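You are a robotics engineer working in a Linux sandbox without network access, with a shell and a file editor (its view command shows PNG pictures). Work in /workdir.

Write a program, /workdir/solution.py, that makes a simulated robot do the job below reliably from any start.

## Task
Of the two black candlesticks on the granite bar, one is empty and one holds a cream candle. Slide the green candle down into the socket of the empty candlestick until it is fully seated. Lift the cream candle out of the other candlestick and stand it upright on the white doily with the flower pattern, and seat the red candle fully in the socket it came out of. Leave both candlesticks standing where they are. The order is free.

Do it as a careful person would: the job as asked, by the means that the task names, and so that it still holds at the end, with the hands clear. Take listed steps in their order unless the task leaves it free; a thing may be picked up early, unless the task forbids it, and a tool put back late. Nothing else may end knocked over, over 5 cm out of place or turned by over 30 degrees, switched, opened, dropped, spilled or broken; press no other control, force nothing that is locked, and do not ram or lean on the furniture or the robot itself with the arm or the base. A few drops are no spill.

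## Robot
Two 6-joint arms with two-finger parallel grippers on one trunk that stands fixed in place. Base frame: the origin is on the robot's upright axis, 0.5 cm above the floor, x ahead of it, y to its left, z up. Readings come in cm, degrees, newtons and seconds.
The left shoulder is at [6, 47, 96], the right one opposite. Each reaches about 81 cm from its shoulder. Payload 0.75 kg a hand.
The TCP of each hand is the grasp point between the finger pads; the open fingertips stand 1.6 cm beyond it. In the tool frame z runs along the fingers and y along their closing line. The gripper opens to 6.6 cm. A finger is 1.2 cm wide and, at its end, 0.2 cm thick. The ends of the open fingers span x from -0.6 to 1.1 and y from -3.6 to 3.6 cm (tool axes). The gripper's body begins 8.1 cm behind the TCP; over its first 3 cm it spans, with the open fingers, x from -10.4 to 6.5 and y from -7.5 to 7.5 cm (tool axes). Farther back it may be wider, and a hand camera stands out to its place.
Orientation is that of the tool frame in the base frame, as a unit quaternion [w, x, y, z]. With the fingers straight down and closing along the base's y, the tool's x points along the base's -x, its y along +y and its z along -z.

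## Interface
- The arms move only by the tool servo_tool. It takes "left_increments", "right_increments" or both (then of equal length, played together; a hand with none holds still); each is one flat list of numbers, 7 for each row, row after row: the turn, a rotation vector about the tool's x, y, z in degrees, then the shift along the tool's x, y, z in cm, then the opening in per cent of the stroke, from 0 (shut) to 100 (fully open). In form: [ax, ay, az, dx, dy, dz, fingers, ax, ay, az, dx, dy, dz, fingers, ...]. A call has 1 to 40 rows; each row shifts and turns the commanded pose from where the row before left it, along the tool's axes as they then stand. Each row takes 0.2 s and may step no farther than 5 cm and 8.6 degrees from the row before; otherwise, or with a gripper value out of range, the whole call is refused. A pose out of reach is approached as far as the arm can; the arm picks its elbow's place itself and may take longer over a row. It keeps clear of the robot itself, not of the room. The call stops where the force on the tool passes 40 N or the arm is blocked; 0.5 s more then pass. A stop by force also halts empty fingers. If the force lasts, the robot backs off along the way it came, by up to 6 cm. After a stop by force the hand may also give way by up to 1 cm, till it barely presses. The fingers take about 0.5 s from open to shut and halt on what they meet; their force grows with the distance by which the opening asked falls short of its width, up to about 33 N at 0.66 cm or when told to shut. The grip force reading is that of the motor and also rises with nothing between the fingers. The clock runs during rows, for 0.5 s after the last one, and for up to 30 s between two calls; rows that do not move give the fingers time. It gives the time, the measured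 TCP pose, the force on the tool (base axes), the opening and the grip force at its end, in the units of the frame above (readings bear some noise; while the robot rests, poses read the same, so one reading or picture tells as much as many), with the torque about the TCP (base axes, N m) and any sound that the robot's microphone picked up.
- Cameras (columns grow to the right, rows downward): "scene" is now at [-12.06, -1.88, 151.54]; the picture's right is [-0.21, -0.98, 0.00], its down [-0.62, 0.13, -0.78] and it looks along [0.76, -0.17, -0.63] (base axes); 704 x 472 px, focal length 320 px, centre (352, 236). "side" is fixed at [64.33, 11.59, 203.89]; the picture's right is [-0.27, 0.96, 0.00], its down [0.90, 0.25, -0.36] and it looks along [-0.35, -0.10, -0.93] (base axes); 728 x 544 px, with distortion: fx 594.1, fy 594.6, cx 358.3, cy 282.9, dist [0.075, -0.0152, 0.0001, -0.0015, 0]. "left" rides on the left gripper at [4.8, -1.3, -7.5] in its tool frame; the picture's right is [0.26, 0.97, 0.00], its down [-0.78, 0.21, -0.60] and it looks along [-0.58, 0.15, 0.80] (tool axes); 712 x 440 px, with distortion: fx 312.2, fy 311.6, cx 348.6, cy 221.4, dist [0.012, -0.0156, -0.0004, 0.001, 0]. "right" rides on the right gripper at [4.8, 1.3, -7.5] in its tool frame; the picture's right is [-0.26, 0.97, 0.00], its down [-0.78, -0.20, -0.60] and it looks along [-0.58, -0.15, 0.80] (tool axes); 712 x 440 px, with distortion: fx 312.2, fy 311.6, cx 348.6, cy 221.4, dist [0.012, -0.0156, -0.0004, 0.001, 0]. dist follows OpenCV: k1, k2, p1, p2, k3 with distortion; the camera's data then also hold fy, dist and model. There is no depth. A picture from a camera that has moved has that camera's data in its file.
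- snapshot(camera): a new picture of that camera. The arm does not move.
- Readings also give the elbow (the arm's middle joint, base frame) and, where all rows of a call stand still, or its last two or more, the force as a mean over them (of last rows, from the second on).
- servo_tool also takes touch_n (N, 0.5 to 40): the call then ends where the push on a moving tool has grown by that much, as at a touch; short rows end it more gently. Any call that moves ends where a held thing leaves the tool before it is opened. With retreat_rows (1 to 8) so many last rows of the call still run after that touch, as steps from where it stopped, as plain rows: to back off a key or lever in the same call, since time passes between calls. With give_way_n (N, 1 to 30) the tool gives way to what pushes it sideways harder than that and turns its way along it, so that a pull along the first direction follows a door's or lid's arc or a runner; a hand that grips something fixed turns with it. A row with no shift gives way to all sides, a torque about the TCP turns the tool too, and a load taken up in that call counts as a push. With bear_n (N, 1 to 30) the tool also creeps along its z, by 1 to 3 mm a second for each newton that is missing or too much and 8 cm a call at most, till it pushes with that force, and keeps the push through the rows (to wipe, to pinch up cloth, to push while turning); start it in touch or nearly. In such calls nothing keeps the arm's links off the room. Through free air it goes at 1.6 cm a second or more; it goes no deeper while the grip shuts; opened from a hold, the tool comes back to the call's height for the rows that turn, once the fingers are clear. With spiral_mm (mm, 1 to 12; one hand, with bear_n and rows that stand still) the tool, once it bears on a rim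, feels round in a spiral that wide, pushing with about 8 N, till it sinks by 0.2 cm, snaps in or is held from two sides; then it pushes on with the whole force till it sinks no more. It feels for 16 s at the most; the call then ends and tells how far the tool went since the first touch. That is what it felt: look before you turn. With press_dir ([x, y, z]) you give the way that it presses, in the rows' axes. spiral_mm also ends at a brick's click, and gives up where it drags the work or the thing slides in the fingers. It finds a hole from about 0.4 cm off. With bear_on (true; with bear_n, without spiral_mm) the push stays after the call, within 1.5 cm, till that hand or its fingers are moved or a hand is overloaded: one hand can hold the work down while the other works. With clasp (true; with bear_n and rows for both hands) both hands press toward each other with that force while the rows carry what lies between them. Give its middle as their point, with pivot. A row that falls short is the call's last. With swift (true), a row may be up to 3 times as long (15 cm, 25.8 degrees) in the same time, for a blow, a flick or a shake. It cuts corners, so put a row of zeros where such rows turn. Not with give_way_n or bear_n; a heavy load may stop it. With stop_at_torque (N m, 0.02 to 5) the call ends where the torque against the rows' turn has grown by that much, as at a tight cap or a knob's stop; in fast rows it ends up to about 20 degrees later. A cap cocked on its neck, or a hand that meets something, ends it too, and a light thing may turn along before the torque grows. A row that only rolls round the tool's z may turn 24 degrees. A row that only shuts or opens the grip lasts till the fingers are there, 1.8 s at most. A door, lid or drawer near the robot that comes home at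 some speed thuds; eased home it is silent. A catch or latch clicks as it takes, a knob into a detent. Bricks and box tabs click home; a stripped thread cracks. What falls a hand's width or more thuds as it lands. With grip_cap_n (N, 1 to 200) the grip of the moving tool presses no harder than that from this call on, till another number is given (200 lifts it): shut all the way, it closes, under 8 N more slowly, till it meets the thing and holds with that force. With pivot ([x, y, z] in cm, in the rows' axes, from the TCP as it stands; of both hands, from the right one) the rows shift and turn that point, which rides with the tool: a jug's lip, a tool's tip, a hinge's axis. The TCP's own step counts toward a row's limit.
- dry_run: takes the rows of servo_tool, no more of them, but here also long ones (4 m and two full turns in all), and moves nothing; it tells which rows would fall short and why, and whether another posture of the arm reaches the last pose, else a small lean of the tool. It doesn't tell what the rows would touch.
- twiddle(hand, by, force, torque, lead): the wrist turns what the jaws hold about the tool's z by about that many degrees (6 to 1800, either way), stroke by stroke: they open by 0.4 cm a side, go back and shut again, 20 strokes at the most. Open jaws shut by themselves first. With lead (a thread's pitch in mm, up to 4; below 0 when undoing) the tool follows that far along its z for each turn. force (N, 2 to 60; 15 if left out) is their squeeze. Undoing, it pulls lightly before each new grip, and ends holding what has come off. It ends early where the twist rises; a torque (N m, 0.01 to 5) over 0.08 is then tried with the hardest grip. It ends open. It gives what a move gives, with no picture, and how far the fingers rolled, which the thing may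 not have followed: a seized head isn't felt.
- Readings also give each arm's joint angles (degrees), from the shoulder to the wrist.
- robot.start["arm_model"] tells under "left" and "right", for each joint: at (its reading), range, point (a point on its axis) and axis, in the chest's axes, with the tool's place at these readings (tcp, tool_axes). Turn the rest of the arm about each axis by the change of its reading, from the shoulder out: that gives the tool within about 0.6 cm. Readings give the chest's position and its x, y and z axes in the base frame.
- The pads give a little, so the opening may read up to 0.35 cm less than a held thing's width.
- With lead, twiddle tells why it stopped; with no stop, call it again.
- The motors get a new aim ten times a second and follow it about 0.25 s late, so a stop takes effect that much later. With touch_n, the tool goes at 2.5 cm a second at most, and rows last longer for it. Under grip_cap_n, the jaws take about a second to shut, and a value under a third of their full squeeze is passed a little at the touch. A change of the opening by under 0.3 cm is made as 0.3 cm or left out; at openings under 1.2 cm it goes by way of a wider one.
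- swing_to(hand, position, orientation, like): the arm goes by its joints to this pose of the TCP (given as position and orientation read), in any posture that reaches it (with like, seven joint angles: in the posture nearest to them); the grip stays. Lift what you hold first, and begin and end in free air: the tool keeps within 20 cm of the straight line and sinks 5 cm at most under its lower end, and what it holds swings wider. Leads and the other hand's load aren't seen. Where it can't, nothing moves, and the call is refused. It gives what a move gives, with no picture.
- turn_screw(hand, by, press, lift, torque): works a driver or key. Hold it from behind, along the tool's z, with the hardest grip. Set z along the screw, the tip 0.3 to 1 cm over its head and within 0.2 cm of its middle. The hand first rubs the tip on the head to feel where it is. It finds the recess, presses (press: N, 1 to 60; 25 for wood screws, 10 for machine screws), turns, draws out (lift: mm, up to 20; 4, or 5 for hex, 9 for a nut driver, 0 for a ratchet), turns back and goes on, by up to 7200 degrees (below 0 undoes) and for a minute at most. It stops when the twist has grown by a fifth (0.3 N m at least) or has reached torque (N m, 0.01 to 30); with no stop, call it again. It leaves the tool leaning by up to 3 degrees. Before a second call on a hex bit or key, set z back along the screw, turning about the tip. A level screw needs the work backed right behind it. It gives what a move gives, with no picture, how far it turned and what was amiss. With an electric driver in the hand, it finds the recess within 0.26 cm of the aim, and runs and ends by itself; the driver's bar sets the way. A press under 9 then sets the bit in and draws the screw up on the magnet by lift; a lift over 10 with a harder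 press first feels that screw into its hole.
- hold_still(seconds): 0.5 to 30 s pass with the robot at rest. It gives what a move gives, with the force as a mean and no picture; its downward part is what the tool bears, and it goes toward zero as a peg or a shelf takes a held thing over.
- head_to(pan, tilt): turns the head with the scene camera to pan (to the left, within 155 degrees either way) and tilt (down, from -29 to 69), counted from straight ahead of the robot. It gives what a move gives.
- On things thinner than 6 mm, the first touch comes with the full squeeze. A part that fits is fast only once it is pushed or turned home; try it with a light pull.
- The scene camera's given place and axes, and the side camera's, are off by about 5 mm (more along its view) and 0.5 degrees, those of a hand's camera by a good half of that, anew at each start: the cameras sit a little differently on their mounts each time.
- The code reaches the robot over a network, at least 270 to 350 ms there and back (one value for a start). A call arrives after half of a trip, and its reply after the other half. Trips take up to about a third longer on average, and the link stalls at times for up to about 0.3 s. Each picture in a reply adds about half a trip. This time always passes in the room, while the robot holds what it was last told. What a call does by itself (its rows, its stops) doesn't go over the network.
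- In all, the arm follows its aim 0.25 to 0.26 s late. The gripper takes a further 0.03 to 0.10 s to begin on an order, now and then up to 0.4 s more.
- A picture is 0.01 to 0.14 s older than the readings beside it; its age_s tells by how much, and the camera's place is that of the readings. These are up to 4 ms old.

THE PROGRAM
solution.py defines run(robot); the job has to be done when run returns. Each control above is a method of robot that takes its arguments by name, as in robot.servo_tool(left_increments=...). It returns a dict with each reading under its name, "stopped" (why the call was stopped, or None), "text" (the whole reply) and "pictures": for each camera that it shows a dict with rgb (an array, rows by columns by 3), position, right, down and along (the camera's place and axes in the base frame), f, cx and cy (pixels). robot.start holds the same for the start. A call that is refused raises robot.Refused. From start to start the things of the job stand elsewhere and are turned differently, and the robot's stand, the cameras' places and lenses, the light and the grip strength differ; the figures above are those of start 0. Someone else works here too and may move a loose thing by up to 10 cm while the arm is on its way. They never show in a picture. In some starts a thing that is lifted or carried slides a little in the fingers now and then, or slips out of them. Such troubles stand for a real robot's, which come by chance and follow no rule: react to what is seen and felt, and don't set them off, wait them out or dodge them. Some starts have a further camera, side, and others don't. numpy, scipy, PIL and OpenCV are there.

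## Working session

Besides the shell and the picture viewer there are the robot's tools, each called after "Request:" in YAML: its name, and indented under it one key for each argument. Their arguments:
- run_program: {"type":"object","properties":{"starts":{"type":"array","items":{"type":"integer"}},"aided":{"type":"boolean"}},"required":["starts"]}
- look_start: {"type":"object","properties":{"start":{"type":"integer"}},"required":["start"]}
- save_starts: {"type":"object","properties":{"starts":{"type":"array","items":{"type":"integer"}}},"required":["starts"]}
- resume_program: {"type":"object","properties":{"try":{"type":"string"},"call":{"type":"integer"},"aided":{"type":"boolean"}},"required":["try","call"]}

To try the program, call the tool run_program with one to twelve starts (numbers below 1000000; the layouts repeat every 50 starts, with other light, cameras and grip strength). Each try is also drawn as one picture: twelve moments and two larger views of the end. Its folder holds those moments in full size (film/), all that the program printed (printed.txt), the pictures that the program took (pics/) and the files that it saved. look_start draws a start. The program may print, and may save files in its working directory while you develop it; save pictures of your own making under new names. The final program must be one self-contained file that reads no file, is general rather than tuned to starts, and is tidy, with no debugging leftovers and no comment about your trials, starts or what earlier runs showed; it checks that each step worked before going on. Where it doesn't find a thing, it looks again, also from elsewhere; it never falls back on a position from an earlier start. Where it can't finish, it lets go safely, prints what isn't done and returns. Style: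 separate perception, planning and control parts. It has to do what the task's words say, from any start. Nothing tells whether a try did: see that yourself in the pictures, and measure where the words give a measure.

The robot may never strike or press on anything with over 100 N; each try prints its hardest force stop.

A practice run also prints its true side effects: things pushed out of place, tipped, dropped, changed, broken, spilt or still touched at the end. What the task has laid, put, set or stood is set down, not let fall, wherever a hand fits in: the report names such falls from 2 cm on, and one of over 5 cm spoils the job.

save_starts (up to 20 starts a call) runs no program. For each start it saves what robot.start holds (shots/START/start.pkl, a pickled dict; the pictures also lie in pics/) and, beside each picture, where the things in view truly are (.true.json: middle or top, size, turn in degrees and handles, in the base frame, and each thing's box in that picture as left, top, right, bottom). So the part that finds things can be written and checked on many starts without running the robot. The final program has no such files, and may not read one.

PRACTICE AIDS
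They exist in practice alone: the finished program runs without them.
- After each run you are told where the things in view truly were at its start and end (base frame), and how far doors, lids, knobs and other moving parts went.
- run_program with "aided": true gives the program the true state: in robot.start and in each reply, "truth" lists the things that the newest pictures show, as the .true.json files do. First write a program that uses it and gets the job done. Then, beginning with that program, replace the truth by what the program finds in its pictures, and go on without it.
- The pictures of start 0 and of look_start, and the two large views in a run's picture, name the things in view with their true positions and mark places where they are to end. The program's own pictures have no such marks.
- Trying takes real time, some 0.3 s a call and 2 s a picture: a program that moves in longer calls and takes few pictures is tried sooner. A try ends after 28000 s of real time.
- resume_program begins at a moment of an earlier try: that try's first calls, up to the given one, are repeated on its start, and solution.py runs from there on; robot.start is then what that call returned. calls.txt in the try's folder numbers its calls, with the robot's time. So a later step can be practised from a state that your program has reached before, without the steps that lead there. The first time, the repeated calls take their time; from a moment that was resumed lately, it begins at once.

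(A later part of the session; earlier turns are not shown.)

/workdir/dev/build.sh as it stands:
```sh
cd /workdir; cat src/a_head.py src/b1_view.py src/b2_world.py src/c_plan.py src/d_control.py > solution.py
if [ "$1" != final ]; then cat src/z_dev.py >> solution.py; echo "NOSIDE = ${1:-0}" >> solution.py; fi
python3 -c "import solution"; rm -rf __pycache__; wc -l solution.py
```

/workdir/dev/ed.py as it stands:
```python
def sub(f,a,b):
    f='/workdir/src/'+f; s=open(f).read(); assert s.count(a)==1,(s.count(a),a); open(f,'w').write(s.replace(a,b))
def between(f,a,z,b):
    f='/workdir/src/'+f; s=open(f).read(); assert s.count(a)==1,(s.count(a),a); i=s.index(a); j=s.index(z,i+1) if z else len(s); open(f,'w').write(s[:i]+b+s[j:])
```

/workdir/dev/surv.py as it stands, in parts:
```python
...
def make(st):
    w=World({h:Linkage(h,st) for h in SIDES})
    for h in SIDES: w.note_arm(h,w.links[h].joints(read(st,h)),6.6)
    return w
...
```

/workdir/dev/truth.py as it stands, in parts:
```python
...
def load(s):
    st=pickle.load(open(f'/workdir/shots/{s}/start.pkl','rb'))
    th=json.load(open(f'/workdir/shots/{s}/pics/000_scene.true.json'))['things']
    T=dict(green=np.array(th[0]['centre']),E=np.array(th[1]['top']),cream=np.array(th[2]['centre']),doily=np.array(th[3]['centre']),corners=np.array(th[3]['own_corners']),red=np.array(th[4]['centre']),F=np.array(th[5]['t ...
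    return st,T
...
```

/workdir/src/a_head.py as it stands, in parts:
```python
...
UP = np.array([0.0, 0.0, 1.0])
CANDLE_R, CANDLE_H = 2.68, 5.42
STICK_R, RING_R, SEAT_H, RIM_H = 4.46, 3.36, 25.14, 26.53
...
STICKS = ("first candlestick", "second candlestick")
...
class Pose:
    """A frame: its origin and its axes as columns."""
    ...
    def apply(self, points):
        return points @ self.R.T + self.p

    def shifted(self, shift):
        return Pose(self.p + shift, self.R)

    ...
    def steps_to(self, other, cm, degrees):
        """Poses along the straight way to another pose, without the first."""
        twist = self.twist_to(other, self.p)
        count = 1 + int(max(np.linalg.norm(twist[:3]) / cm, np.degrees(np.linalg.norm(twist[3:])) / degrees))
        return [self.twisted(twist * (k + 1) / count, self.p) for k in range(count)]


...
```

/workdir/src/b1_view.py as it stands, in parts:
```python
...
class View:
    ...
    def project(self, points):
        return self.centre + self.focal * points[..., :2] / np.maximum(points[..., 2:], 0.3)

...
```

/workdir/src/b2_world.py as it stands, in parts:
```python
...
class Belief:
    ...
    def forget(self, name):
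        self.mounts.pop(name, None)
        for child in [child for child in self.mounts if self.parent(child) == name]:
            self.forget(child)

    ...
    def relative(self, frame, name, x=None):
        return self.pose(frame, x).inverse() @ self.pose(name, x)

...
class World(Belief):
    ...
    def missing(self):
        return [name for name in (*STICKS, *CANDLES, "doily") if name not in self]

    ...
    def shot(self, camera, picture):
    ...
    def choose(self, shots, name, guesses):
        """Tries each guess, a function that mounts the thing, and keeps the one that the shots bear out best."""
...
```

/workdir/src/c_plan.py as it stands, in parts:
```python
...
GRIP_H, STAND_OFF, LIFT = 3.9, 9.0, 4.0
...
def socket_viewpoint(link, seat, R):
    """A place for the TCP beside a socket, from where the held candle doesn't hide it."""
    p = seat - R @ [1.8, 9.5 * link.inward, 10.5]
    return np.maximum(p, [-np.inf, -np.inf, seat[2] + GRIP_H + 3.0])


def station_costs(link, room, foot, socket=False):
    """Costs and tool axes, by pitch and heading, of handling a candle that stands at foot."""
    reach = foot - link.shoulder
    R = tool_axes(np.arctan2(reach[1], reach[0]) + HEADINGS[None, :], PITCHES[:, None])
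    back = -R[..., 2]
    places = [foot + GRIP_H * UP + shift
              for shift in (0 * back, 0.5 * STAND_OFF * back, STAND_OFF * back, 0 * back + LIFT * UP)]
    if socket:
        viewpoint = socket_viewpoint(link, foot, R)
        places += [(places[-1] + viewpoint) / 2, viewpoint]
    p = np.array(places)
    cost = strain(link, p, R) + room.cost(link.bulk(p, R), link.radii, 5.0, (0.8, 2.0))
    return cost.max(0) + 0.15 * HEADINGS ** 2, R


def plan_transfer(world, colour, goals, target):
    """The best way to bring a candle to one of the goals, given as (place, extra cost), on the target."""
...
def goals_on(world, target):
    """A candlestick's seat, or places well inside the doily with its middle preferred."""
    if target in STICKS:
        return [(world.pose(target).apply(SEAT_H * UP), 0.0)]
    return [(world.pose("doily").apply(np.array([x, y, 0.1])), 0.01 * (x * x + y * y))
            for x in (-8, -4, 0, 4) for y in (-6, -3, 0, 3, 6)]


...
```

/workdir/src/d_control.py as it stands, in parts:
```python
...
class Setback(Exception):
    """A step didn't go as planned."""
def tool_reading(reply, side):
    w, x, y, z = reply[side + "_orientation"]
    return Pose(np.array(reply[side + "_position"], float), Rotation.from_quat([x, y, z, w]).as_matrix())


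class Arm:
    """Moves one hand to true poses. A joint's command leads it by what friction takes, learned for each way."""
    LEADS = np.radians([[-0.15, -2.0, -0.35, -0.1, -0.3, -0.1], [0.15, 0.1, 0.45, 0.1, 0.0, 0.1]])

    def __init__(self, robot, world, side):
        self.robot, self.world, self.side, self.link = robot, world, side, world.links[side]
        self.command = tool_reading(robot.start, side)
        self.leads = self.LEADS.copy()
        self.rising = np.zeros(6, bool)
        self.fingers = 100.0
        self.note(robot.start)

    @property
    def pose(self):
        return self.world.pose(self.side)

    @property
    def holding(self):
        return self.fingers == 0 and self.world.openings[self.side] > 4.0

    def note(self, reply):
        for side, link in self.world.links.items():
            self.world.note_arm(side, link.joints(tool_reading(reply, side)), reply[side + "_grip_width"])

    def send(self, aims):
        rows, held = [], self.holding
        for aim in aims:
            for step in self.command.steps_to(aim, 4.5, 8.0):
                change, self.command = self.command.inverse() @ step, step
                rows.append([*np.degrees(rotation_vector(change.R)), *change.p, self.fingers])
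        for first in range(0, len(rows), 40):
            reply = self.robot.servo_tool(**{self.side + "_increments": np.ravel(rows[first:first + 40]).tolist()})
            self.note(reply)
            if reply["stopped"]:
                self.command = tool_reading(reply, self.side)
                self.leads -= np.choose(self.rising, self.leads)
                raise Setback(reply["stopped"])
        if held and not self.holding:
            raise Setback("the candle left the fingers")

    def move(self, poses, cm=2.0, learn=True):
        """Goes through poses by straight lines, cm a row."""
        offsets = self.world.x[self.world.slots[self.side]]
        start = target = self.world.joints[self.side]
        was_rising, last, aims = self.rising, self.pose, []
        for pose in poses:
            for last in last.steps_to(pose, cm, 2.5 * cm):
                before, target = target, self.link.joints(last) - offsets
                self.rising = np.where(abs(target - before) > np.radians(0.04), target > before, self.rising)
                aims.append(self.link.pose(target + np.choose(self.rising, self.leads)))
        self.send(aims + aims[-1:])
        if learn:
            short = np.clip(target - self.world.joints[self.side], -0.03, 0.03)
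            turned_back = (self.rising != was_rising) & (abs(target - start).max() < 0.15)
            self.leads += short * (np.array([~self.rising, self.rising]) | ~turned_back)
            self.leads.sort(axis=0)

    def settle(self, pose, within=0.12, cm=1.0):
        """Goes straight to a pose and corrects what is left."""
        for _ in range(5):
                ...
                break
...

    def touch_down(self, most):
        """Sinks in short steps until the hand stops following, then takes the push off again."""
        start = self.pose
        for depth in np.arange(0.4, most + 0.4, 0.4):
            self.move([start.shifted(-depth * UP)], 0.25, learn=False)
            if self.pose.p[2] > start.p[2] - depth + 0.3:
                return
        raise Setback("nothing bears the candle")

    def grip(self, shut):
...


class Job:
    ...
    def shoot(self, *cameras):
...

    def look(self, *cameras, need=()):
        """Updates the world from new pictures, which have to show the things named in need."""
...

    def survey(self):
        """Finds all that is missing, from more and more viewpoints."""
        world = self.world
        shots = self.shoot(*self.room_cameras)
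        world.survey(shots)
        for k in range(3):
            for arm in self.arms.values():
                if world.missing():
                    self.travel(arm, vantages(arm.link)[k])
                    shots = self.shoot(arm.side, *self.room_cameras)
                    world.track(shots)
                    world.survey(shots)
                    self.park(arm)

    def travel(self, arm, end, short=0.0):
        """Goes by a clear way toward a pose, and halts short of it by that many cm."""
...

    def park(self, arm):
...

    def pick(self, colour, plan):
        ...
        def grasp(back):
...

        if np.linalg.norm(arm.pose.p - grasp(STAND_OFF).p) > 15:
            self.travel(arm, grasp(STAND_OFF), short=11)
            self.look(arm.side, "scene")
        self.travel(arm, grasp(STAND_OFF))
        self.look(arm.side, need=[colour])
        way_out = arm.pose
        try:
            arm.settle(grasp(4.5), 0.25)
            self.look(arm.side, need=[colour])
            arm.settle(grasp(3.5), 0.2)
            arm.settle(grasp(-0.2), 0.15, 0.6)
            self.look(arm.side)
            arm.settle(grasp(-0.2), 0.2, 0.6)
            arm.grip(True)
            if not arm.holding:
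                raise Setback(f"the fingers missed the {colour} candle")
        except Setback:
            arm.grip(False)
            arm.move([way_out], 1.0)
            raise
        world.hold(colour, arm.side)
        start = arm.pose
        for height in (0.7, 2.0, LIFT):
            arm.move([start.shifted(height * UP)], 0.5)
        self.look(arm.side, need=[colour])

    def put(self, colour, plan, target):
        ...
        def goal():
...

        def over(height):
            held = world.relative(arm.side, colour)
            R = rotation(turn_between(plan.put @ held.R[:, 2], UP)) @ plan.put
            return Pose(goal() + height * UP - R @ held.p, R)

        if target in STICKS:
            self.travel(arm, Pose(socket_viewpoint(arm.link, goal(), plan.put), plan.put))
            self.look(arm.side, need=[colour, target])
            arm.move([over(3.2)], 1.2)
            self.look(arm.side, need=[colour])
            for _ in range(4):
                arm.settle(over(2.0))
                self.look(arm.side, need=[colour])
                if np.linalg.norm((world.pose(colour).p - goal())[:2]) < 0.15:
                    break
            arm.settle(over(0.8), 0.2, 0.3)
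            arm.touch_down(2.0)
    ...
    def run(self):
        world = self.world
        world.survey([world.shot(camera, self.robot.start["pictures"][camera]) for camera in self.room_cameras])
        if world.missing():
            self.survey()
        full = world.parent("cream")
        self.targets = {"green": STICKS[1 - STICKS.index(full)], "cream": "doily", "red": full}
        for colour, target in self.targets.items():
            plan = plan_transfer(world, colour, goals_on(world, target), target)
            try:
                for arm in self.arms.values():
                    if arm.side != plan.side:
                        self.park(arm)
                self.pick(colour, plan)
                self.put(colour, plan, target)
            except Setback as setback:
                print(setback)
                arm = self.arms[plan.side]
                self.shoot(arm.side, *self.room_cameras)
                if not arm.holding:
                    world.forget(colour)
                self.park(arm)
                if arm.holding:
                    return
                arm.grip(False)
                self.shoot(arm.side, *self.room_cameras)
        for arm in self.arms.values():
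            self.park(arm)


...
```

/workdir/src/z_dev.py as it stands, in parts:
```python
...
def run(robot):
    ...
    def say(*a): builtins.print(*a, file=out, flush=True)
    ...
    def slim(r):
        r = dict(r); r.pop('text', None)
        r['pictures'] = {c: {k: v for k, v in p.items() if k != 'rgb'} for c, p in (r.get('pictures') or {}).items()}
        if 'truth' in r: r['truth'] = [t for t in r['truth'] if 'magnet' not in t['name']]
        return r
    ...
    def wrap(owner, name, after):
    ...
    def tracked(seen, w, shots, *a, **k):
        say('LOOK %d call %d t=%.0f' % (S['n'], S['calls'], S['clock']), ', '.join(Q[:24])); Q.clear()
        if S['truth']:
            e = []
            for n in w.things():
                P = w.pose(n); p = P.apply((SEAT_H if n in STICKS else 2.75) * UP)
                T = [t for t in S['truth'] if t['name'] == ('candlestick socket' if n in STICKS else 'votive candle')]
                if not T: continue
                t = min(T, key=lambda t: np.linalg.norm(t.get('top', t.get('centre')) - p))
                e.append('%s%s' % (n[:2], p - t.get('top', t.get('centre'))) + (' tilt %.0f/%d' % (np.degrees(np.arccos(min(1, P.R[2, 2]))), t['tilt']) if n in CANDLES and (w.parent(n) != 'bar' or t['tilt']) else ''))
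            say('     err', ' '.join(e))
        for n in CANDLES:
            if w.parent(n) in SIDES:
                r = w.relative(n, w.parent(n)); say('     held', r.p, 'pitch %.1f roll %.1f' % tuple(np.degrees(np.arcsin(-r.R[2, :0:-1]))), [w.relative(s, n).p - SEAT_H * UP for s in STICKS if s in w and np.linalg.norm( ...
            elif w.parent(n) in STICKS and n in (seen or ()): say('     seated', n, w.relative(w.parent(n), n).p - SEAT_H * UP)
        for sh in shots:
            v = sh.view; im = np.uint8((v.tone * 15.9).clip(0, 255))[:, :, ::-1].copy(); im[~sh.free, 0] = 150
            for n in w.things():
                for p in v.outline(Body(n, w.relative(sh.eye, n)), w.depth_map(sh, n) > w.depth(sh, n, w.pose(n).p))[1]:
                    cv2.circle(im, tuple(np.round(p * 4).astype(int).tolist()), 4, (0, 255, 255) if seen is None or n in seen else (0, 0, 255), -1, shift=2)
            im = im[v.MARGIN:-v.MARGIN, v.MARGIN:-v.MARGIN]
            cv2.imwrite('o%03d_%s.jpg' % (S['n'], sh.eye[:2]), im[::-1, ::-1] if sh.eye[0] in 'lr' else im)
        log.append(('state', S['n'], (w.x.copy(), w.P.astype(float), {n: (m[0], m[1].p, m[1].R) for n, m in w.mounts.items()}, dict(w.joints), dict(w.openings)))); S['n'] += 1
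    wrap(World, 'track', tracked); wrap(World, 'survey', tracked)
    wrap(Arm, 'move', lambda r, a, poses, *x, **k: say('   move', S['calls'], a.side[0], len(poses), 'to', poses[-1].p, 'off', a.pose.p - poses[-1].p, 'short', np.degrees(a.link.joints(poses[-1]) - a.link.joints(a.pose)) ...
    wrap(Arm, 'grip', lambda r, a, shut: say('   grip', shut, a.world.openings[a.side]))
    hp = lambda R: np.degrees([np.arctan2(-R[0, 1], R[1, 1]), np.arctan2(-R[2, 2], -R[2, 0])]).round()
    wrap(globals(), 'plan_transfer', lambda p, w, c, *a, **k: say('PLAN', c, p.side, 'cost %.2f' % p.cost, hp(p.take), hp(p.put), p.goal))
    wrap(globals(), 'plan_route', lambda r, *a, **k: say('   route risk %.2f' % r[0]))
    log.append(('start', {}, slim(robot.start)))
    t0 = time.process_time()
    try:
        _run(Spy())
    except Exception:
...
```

View /workdir/dev/m.png

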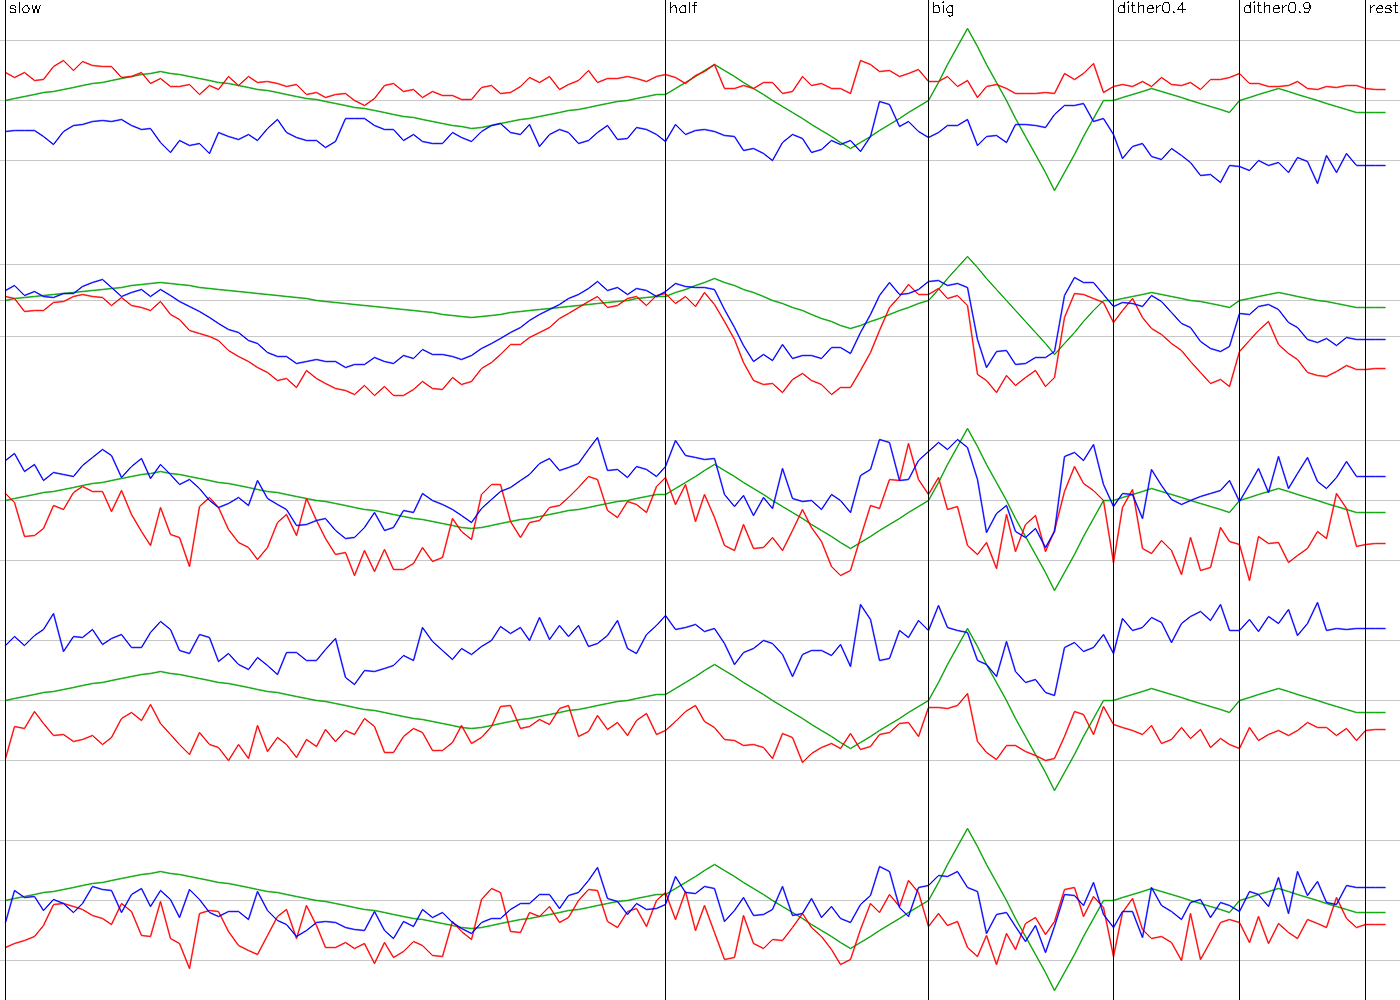

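```bash
cd /workdir/dev && python3 - <<'E'
from surv import *
st,T=load(0); w=make(st); sh=w.shot('right',st['pictures']['right']); M=w.relative('right camera','right')
for p in [(1.8,9.5,10.5),(-1,9.5,12),(-2,9.5,12),(-2,9,13),(-3,9,13)]: print(p,np.array([712,440])+80-sh.view.project(M.apply(np.array(p))))
from ed import *
between('c_plan.py','''    p = seat - R @ [1.8''','def station_costs','''    return seat - R @ [-1.5, 9.2 * link.inward, 12.5]


''')
sub('c_plan.py','''        places += [(places[-1] + viewpoint) / 2, viewpoint]''','''        places += [(places[-1] + viewpoint) / 2 + UP, viewpoint]''')
between('d_control.py','''    """Moves one hand to true poses.''','    @property\n    def pose','''    """Moves one hand to true poses. Each joint's command leads it by the slack that friction leaves."""

    def __init__(self, robot, world, side):
        self.robot, self.world, self.side, self.link = robot, world, side, world.links[side]
        self.command = tool_reading(robot.start, side)
        self.bias, self.ways = np.zeros(6), np.zeros(6)
        self.fingers = 100.0
        self.note(robot.start)

''')
sub('d_control.py','''                self.leads -= np.choose(self.rising, self.leads)
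''','''                self.bias -= self.lead(self.pose)
''')
between('d_control.py','''    def move(self''','    def touch_down','''    def lead(self, pose):
        reach = np.linalg.norm((pose.p - self.link.shoulder)[:2])
        slack = np.array([0.06, 0.021 * reach, 0.38, 0.2, 0.13, 0.1])
        return self.bias + np.radians(self.ways * slack - [0, 0.021 * reach, 0, 0, 0, 0])

    def aim(self, before, joints):
        """The command that takes the true joints from one set of angles on to another."""
        self.ways = np.where(abs(joints - before) > np.radians(0.04), np.sign(joints - before), self.ways)
        offsets = self.world.x[self.world.slots[self.side]]
        return self.link.pose(joints - offsets + self.lead(self.link.pose(joints)))

    def move(self, poses, cm=2.0, learn=0.7):
        """Goes through poses by straight lines, cm a row, and learns from what it falls short."""
        steps = [self.pose]
        for pose in poses:
            steps += steps[-1].steps_to(pose, cm, 2.5 * cm)
        joints = [self.link.joints(step) for step in steps]
        aims = [self.aim(before, after) for before, after in zip(joints, joints[1:])]
        self.send(aims + aims[-1:])
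        self.bias += learn * np.clip(joints[-1] - self.link.joints(self.pose), -0.03, 0.03)

    def trim(self, point, shift):
        """Shifts a point of the tool a little on the level, by the joints that have little friction."""
        joints, easy = self.link.joints(self.pose), np.eye(6)[[0, 3, 4]]
        levers = [(self.link.pose(joints + 1e-3 * turn).apply(point) - self.pose.apply(point)) / 1e-3 for turn in easy]
        rows = np.vstack([np.transpose(levers) * [[1], [1], [0.2]], 2.0 * np.eye(3)])
        turns = np.linalg.lstsq(rows, np.r_[shift * [1, 1, 0.2], 0, 0, 0], rcond=None)[0] @ easy
        lead = self.lead(self.pose)
        self.aim(joints, joints + turns)
        self.send([self.link.pose(self.link.joints(self.command) + turns + self.lead(self.pose) - lead)] * 2)

    def bring(self, point, place, within, cm=0.6):
        """Brings a point of the tool to a place without turning the tool, and corrects what is left."""
        for _ in range(7):
            shift = place - self.pose.apply(point)
            if abs(shift[2]) > 0.3 or np.linalg.norm(shift[:2]) > 0.5:
                self.move([self.pose.shifted(shift)], cm)
            elif np.linalg.norm(shift[:2]) > within:
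                self.trim(point, shift)
            else:
                return
        if np.linalg.norm(place - self.pose.apply(point)) > 0.7:
            raise Setback("the hand doesn't get to its place")

''')
between('d_control.py','''            arm.settle(grasp(4.5), 0.25)''','''            arm.grip(True)''','''            arm.move([grasp(4.5)], 1.0)
            self.look(arm.side, need=[colour])
            arm.bring(TCP, grasp(4.0).p, 0.2)
            arm.bring(TCP, grasp(-0.2).p, 0.3)
            self.look(arm.side)
            arm.bring(TCP, grasp(-0.2).p, 0.2)
''')
between('d_control.py','''            arm.move([over(3.2)], 1.2)''','''        arm.grip(False)
        world.rest''','''            arm.move([Pose(np.maximum(arm.pose.p, over(LIFT).p - [np.inf, np.inf, 0]), arm.pose.R), over(LIFT)], 1.2)
            self.look(arm.side, need=[colour])
            arm.move([over(2.6)], 0.5)
            for _ in range(4):
                lower(2.0, 0.1)
                self.look(arm.side, need=[colour])
                if np.linalg.norm((world.pose(colour).p - goal())[:2]) < 0.15:
                    break
            arm.move([arm.pose.shifted(goal() + 0.7 * UP - world.pose(colour).p)], 0.25, learn=0)
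            arm.touch_down(2.0)
            self.look(arm.side)
        else:
            self.travel(arm, over(LIFT))
            self.look(arm.side, "scene", need=[colour])
            arm.move([over(2.5)], 0.6)
            lower(1.4, 0.5)
            arm.touch_down(3.5)
''')
sub('d_control.py','''        if target in STICKS:
            self.travel(arm, Pose(socket''','''        def lower(height, within):
            arm.bring(world.relative(arm.side, colour).p, goal() + height * UP, within)

        if target in STICKS:
            self.travel(arm, Pose(socket''')
sub('d_control.py','learn=False','learn=0')
sub('a_head.py','CANDLE_R, CANDLE_H =','TCP = np.zeros(3)\nCANDLE_R, CANDLE_H =')
between('d_control.py','''            plan = plan_transfer(world, colour, goals_on''','''        for arm in self.arms.values():
            self.park(arm)

''','''          for attempt in range(3):
            if colour not in world:
                break
            plan = plan_transfer(world, colour, goals_on(world, target), target)
            try:
                for arm in self.arms.values():
                    if arm.side != plan.side:
                        self.park(arm)
                self.pick(colour, plan)
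                self.put(colour, plan, target)
                break
            except Setback as setback:
                print(setback)
                arm = self.arms[plan.side]
                if arm.holding:
                    return
                if arm.fingers == 0:
                    world.forget(colour)
                    self.robot.hold_still(seconds=3)
                    self.look(arm.side, *self.room_cameras)
                    self.park(arm)
                    arm.grip(False)
                    world.survey(self.shoot(arm.side, *self.room_cameras))
''')
between('z_dev.py',"    wrap(Arm, 'move'","    wrap(Arm, 'grip'","""    wrap(Arm, 'move', lambda r, a, poses, *x, **k: say('   move', S['calls'], a.side[0], len(poses), 'to', poses[-1].p.round(1), 'off', a.pose.p - poses[-1].p, ''.join('-0+'[int(b) + 1] for b in a.ways), 'F%.0f' % S[a.side]))
    wrap(Arm, 'trim', lambda r, a, point, shift: say('   trim', S['calls'], shift))
""")
sub('z_dev.py',"""            say('     err', ' '.join(e))
""","""            say('     err', ' '.join(e), [(t['centre'], t['tilt']) for t in S['truth'] if t['name'] == 'votive candle'] if w.missing() else '')
""")
E
cd ..; bash dev/build.sh 1
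```

```text
(1.8, 9.5, 10.5) [179.1  433.14]
(-1, 9.5, 12) [195.94 376.44]
(-2, 9.5, 12) [196.89 358.19]
(-2, 9, 13) [212.44 359.88]
(-3, 9, 13) [212.84 343.47]
1176 solution.py
```

Request:
run_program:
  starts: [7,0,2]
  aided: true

```text
start 7: the program ran to its end; ended at 216 s after 97 calls; force stops 0; side effects: none; picture: runs/009_start7/film.png
truly, at the start (base frame, cm): votive candle middle [29.0, 7.1, 89.0], turned 92.0 degrees; candlestick socket top [56.1, 19.2, 111.4], turned -90.0 degrees; votive candle middle [37.5, -1.8, 114.2], turned 51.0 degrees; lace doily middle [65.6, -12.2, 86.3], its own corners [[41.2, -9.2, 86.3], [69.3, -35.1, 86.4], [88.9, -15.3, 86.3], [60.9, 10.6, 86.3]], 100% lying open; votive candle middle [51.0, -12.6, 89.0], turned -47.0 degrees; candlestick socket top [37.5, -1.8, 111.4], turned 51.0 degrees; round magnet middle [50.2, -66.3, 121.5], turned -137.0 degrees; flower magnet middle [44.5, -71.9, 116.3], turned -137.0 degrees; souvenir magnet middle [55.4, -61.7, 117.0], turned -137.0 degrees; village magnet middle [56.1, -61.0, 126.6], turned -137.0 degrees; round magnet middle [50.1, -66.3, 132.1], turned -137.0 degrees; flower magnet middle [44.5, -71.9, 131.1], turned -137.0 degrees; village magnet middle [62.0, -55.5, 121.8], turned -137.0 degrees; village magnet middle [55.4, -61.7, 133.7], turned -137.0 degrees; village magnet middle [60.9, -56.3, 131.0], turned -137.0 degrees; freezer door middle [46.5, -74.1, 137.9], turned to 0.0 degrees (shut 0.0, open 110.0)
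truly, at the end (base frame, cm): votive candle middle [56.1, 19.1, 114.2], turned 147.0 degrees; candlestick socket top [56.1, 19.2, 111.4], turned -90.0 degrees; votive candle middle [67.9, -15.1, 89.0], turned 22.0 degrees; lace doily middle [65.6, -12.2, 86.3], its own corners [[41.2, -9.2, 86.3], [69.3, -35.1, 86.4], [88.9, -15.3, 86.3], [60.9, 10.6, 86.3]], 100% lying open; votive candle middle [37.6, -1.9, 114.2], turned -53.0 degrees; candlestick socket top [37.5, -1.8, 111.4], turned 51.0 degrees; round magnet middle [50.2, -66.3, 121.5], turned -137.0 degrees; village magnet middle [56.1, -61.0, 126.6], turned -137.0 degrees; village magnet middle [55.4, -61.7, 133.7], turned -137.0 degrees; souvenir magnet middle [55.4, -61.7, 117.0], turned -137.0 degrees; flower magnet middle [44.7, -71.7, 122.1], turned -137.0 degrees; flower magnet middle [44.5, -71.9, 131.1], turned -137.0 degrees; village magnet middle [60.9, -56.3, 131.0], turned -137.0 degrees; village magnet middle [62.0, -55.5, 121.8], turned -137.0 degrees; flower magnet middle [44.5, -71.9, 116.3], turned -137.0 degrees; village magnet middle [51.1, -65.7, 143.9], turned -137.0 degrees
truly, parts that move: freezer door turns from 0 (shut) to 110 (open) degrees: 0 at the start, 0 to 0 on the way, 0 at the end
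[97] end t=216 cpu=23

start 0: the program ran to its end; ended at 193 s after 88 calls; force stops 0; side effects: none; picture: runs/009_start0/film.png
truly, at the start (base frame, cm): votive candle middle [38.5, 12.2, 89.2], turned -164.0 degrees; candlestick socket top [52.7, 11.6, 111.6], turned 58.0 degrees; votive candle middle [36.3, -10.7, 114.4], turned 125.0 degrees; lace doily middle [68.4, -14.0, 86.5], its own corners [[43.9, -14.4, 86.5], [75.2, -36.2, 86.6], [91.9, -13.9, 86.5], [60.6, 7.9, 86.5]], 100% lying open; votive candle middle [54.0, -16.5, 89.3], turned -39.0 degrees; candlestick socket top [36.3, -10.7, 111.6], turned 125.0 degrees; round magnet middle [60.7, -69.7, 121.7], turned -129.0 degrees; souvenir magnet middle [65.2, -64.4, 117.3], turned -129.0 degrees; candlestick middle [36.3, -10.7, 99.8], turned 125.0 degrees; village magnet middle [65.8, -63.6, 126.8], turned -129.0 degrees; round magnet middle [60.6, -69.7, 132.4], turned -129.0 degrees; flower magnet middle [55.8, -76.1, 131.3], turned -129.0 degrees; village magnet middle [70.9, -57.4, 122.0], turned -129.0 degrees; round magnet middle [47.8, -85.7, 117.8], turned -129.0 degrees; village magnet middle [65.2, -64.4, 133.9], turned -129.0 degrees; round magnet middle [47.2, -86.4, 123.8], turned -129.0 degrees
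truly, at the end (base frame, cm): votive candle middle [52.7, 11.5, 114.4], turned -133.0 degrees; candlestick socket top [52.7, 11.6, 111.6], turned 58.0 degrees; votive candle middle [71.4, -18.6, 89.3], turned 105.0 degrees; lace doily middle [68.4, -14.0, 86.5], its own corners [[43.9, -14.4, 86.5], [75.2, -36.2, 86.6], [91.9, -13.9, 86.5], [60.6, 7.9, 86.5]], 100% lying open; votive candle middle [52.9, -23.4, 89.2], turned -35.0 degrees; candlestick socket top [36.3, -10.7, 111.6], turned 125.0 degrees; candlestick middle [36.3, -10.7, 99.8], turned 125.0 degrees
[81] stopped in row 8 (right hand): the held thing left the tool; the commanded pose is now the measured one
[88] end t=192 cpu=24

start 2: the program ran to its end; ended at 218 s after 96 calls; force stops 0; side effects: none; picture: runs/009_start2/film.png
truly, at the start (base frame, cm): votive candle middle [45.2, 6.6, 88.9], turned 50.0 degrees; candlestick socket top [57.9, 16.3, 111.3], turned 109.0 degrees; votive candle middle [43.9, -8.9, 114.1], turned -41.0 degrees; lace doily middle [70.3, -16.1, 86.2], its own corners [[45.8, -15.6, 86.2], [76.2, -38.6, 86.3], [93.8, -17.0, 86.2], [63.4, 6.1, 86.2]], 100% lying open; votive candle middle [55.8, -18.0, 88.9], turned -41.0 degrees; candlestick socket top [43.9, -8.9, 111.3], turned -41.0 degrees; village magnet middle [71.0, -59.6, 121.7], turned -131.0 degrees; candlestick middle [43.9, -8.9, 99.4], turned -41.0 degrees
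truly, at the end (base frame, cm): votive candle middle [57.8, 16.3, 114.1], turned 35.0 degrees; candlestick socket top [57.9, 16.3, 111.3], turned 109.0 degrees; votive candle middle [71.5, -22.4, 88.9], turned -64.0 degrees; lace doily middle [70.3, -16.1, 86.2], its own corners [[45.8, -15.6, 86.2], [76.2, -38.6, 86.3], [93.8, -17.0, 86.2], [63.4, 6.1, 86.2]], 100% lying open; votive candle middle [43.8, -8.8, 114.1], turned -50.0 degrees; candlestick socket top [43.9, -8.9, 111.3], turned -41.0 degrees; candlestick middle [43.9, -8.9, 99.4], turned -41.0 degrees
[7] the green candle has been moved
[96] end t=218 cpu=25
```

```bash
cd /workdir && ls . src dev runs && cat src/a_head.py
```

```text
.:
dev
old
pics
runs
shots
solution.py
src
start0

dev:
build.sh
cam.py
col.py
ed.py
idp.py
jo.py
kin.py
lag.py
m.png
mont.py
off.pkl
off.py
ov.py
plantest.py
prof.py
prof0.py
runs.py
summ.py
surv.py
truth.py
two.sh

runs:
003_start0
004_start0
005_start2
005_start4
005_start7
005_start8
006_start7
007_start7
008_start7
009_start0
009_start2
009_start7

src:
a_head.py
b1_view.py
b2_world.py
c_plan.py
d_control.py
z_dev.py
"""Seats a green and a red candle in two candlesticks and stands a cream one on a doily.

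Lengths are in cm, angles in radians unless named otherwise. A thing's frame has its origin
in the middle of its foot and z along its axis.
"""
from dataclasses import dataclass
from functools import cached_property, partial

import cv2
import numpy as np
from scipy.spatial.transform import Rotation

UP = np.array([0.0, 0.0, 1.0])
TCP = np.zeros(3)
CANDLE_R, CANDLE_H = 2.68, 5.42
STICK_R, RING_R, SEAT_H, RIM_H = 4.46, 3.36, 25.14, 26.53
DOILY_HALF = np.array([19.1, 14.0])
SIDES = ("left", "right")
CANDLES = ("green", "cream", "red")
STICKS = ("first candlestick", "second candlestick")


# ------------------------------------------------------------------ geometry

def unit(v):
    return v / np.maximum(np.linalg.norm(v, axis=-1, keepdims=True), 1e-12)


def ramp(value, zero, one):
    return np.clip((value - zero) / (one - zero), 0, 1)


def rotation(vector):
    return Rotation.from_rotvec(vector).as_matrix()


def rotation_vector(matrix):
    return Rotation.from_matrix(matrix).as_rotvec()


def turn_between(a, b):
    """The rotation vector of the smallest turn from direction a to direction b."""
    cross = np.cross(a, b)
    return unit(cross) * np.arctan2(np.linalg.norm(cross), a @ b)


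@dataclass
class Pose:
    """A frame: its origin and its axes as columns."""
    p: np.ndarray
    R: np.ndarray

    @staticmethod
    def upright(x, y, z):
        return Pose(np.array([x, y, z], float), np.eye(3))

    def __matmul__(self, other):
        return Pose(self.p + self.R @ other.p, self.R @ other.R)

    def inverse(self):
        return Pose(-self.R.T @ self.p, self.R.T)

    def apply(self, points):
        return points @ self.R.T + self.p

    def shifted(self, shift):
        return Pose(self.p + shift, self.R)

    def twisted(self, twist, pivot):
        """Turned by twist[3:] about a pivot and shifted by twist[:3]."""
        turn = rotation(twist[3:])
        return Pose(pivot + turn @ (self.p - pivot) + twist[:3], turn @ self.R)

    def twist_to(self, other, pivot):
        turn = other.R @ self.R.T
        return np.r_[other.p - pivot - turn @ (self.p - pivot), rotation_vector(turn)]

    def steps_to(self, other, cm, degrees):
        """Poses along the straight way to another pose, without the first."""
        twist = self.twist_to(other, self.p)
        count = 1 + int(max(np.linalg.norm(twist[:3]) / cm, np.degrees(np.linalg.norm(twist[3:])) / degrees))
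        return [self.twisted(twist * (k + 1) / count, self.p) for k in range(count)]


def tool_axes(heading, pitch):
    """Tool axes with the fingers along a heading, pitched down, and closing level."""
    heading, pitch = np.broadcast_arrays(heading, pitch)
    z = np.stack([np.cos(heading) * np.cos(pitch), np.sin(heading) * np.cos(pitch), -np.sin(pitch)], -1)
    y = np.stack([-np.sin(heading), np.cos(heading), np.zeros(heading.shape)], -1)
    return np.stack([np.cross(y, z), y, z], -1)


class Linkage:
    """One arm's kinematics, elbow up, and its bulk as spheres."""

    def __init__(self, side, start):
        model = start["arm_model"][side]
        points = np.array(model["point"])
        self.shoulder = points[1] + start["chest position"]
        self.upper = np.linalg.norm(points[3] - points[1])
        self.fore = np.linalg.norm(points[5] - points[3])
        self.hand = np.linalg.norm(model["tcp"] - points[5])
        self.inward = -1.0 if side == "left" else 1.0
        half = [(0.2, 3.5, 1.0, 0.7), (0.2, 3.8, -0.6, 1.0), (0.2, 4.3, -2.6, 1.6), (0.4, 4.9, -5.0, 2.4),
                (1.0, 5.2, -7.5, 2.4), (-1.5, 5.2, -8.0, 2.4), (1.5, 2.2, -10.0, 2.8), (-2.0, 2.2, -10.0, 2.8)]
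        middle = [(4.9, 1.3 * self.inward, -8.2, 1.8), (-5.5, 0, -11.5, 2.6), (-8.2, 0, -10.8, 3.2),
                  (0, 0, -13.5, 4.0), (-1.5, 0, -17.0, 4.5), (0, 0, -20.0, 4.2)]
        spheres = np.array(half + [(x, -y, z, r) for x, y, z, r in half] + middle)
        self.hand_centres = spheres[:, :3]
        self.fore_shares = np.linspace(0.15, 1, 6)
        self.radii = np.r_[spheres[:, 3], np.linspace(4.0, 5.5, 6)]

    def solve(self, p, R):
        """Joint angles, wrist and elbow for arrays of tool poses."""
        wrist = p - self.hand * R[..., 2]
        w = wrist - self.shoulder
        swing = np.arctan2(w[..., 1], w[..., 0])
        span = np.linalg.norm(w, axis=-1)
        lean = np.arctan2(np.hypot(w[..., 0], w[..., 1]), w[..., 2])

        def corner(near, far):
            return np.arccos(np.clip((near ** 2 + span ** 2 - far ** 2) / (2 * near * span), -1, 1))

        upper, fore = lean - corner(self.upper, self.fore), lean + corner(self.fore, self.upper)
        frame = tool_axes(swing, fore - np.pi / 2)
        M = np.swapaxes(frame, -1, -2) @ R
        joints = np.stack([swing, upper, fore - upper, np.arctan2(M[..., 1, 2], M[..., 0, 2]),
                           np.arccos(np.clip(M[..., 2, 2], -1, 1)), np.arctan2(M[..., 2, 1], -M[..., 2, 0])], -1)
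        return joints, wrist, wrist - self.fore * frame[..., 2]

    def joints(self, pose):
        return self.solve(pose.p, pose.R)[0]

    def pose(self, q):
        frame = tool_axes(q[0], q[1] + q[2] - np.pi / 2)
        R = frame @ Rotation.from_euler("ZYZ", q[3:]).as_matrix()
        elbow = self.shoulder + self.upper * tool_axes(q[0], q[1] - np.pi / 2)[:, 2]
        return Pose(elbow + self.fore * frame[:, 2] + self.hand * R[:, 2], R)

    def bulk(self, p, R):
        """Centres of the spheres that hold the hand and the forearm."""
        _, wrist, elbow = self.solve(p, R)
        hand = p[..., None, :] + self.hand_centres @ np.swapaxes(R, -1, -2)
        fore = wrist[..., None, :] + self.fore_shares[:, None] * (elbow - wrist)[..., None, :]
        return np.concatenate([hand, fore], -2)
```

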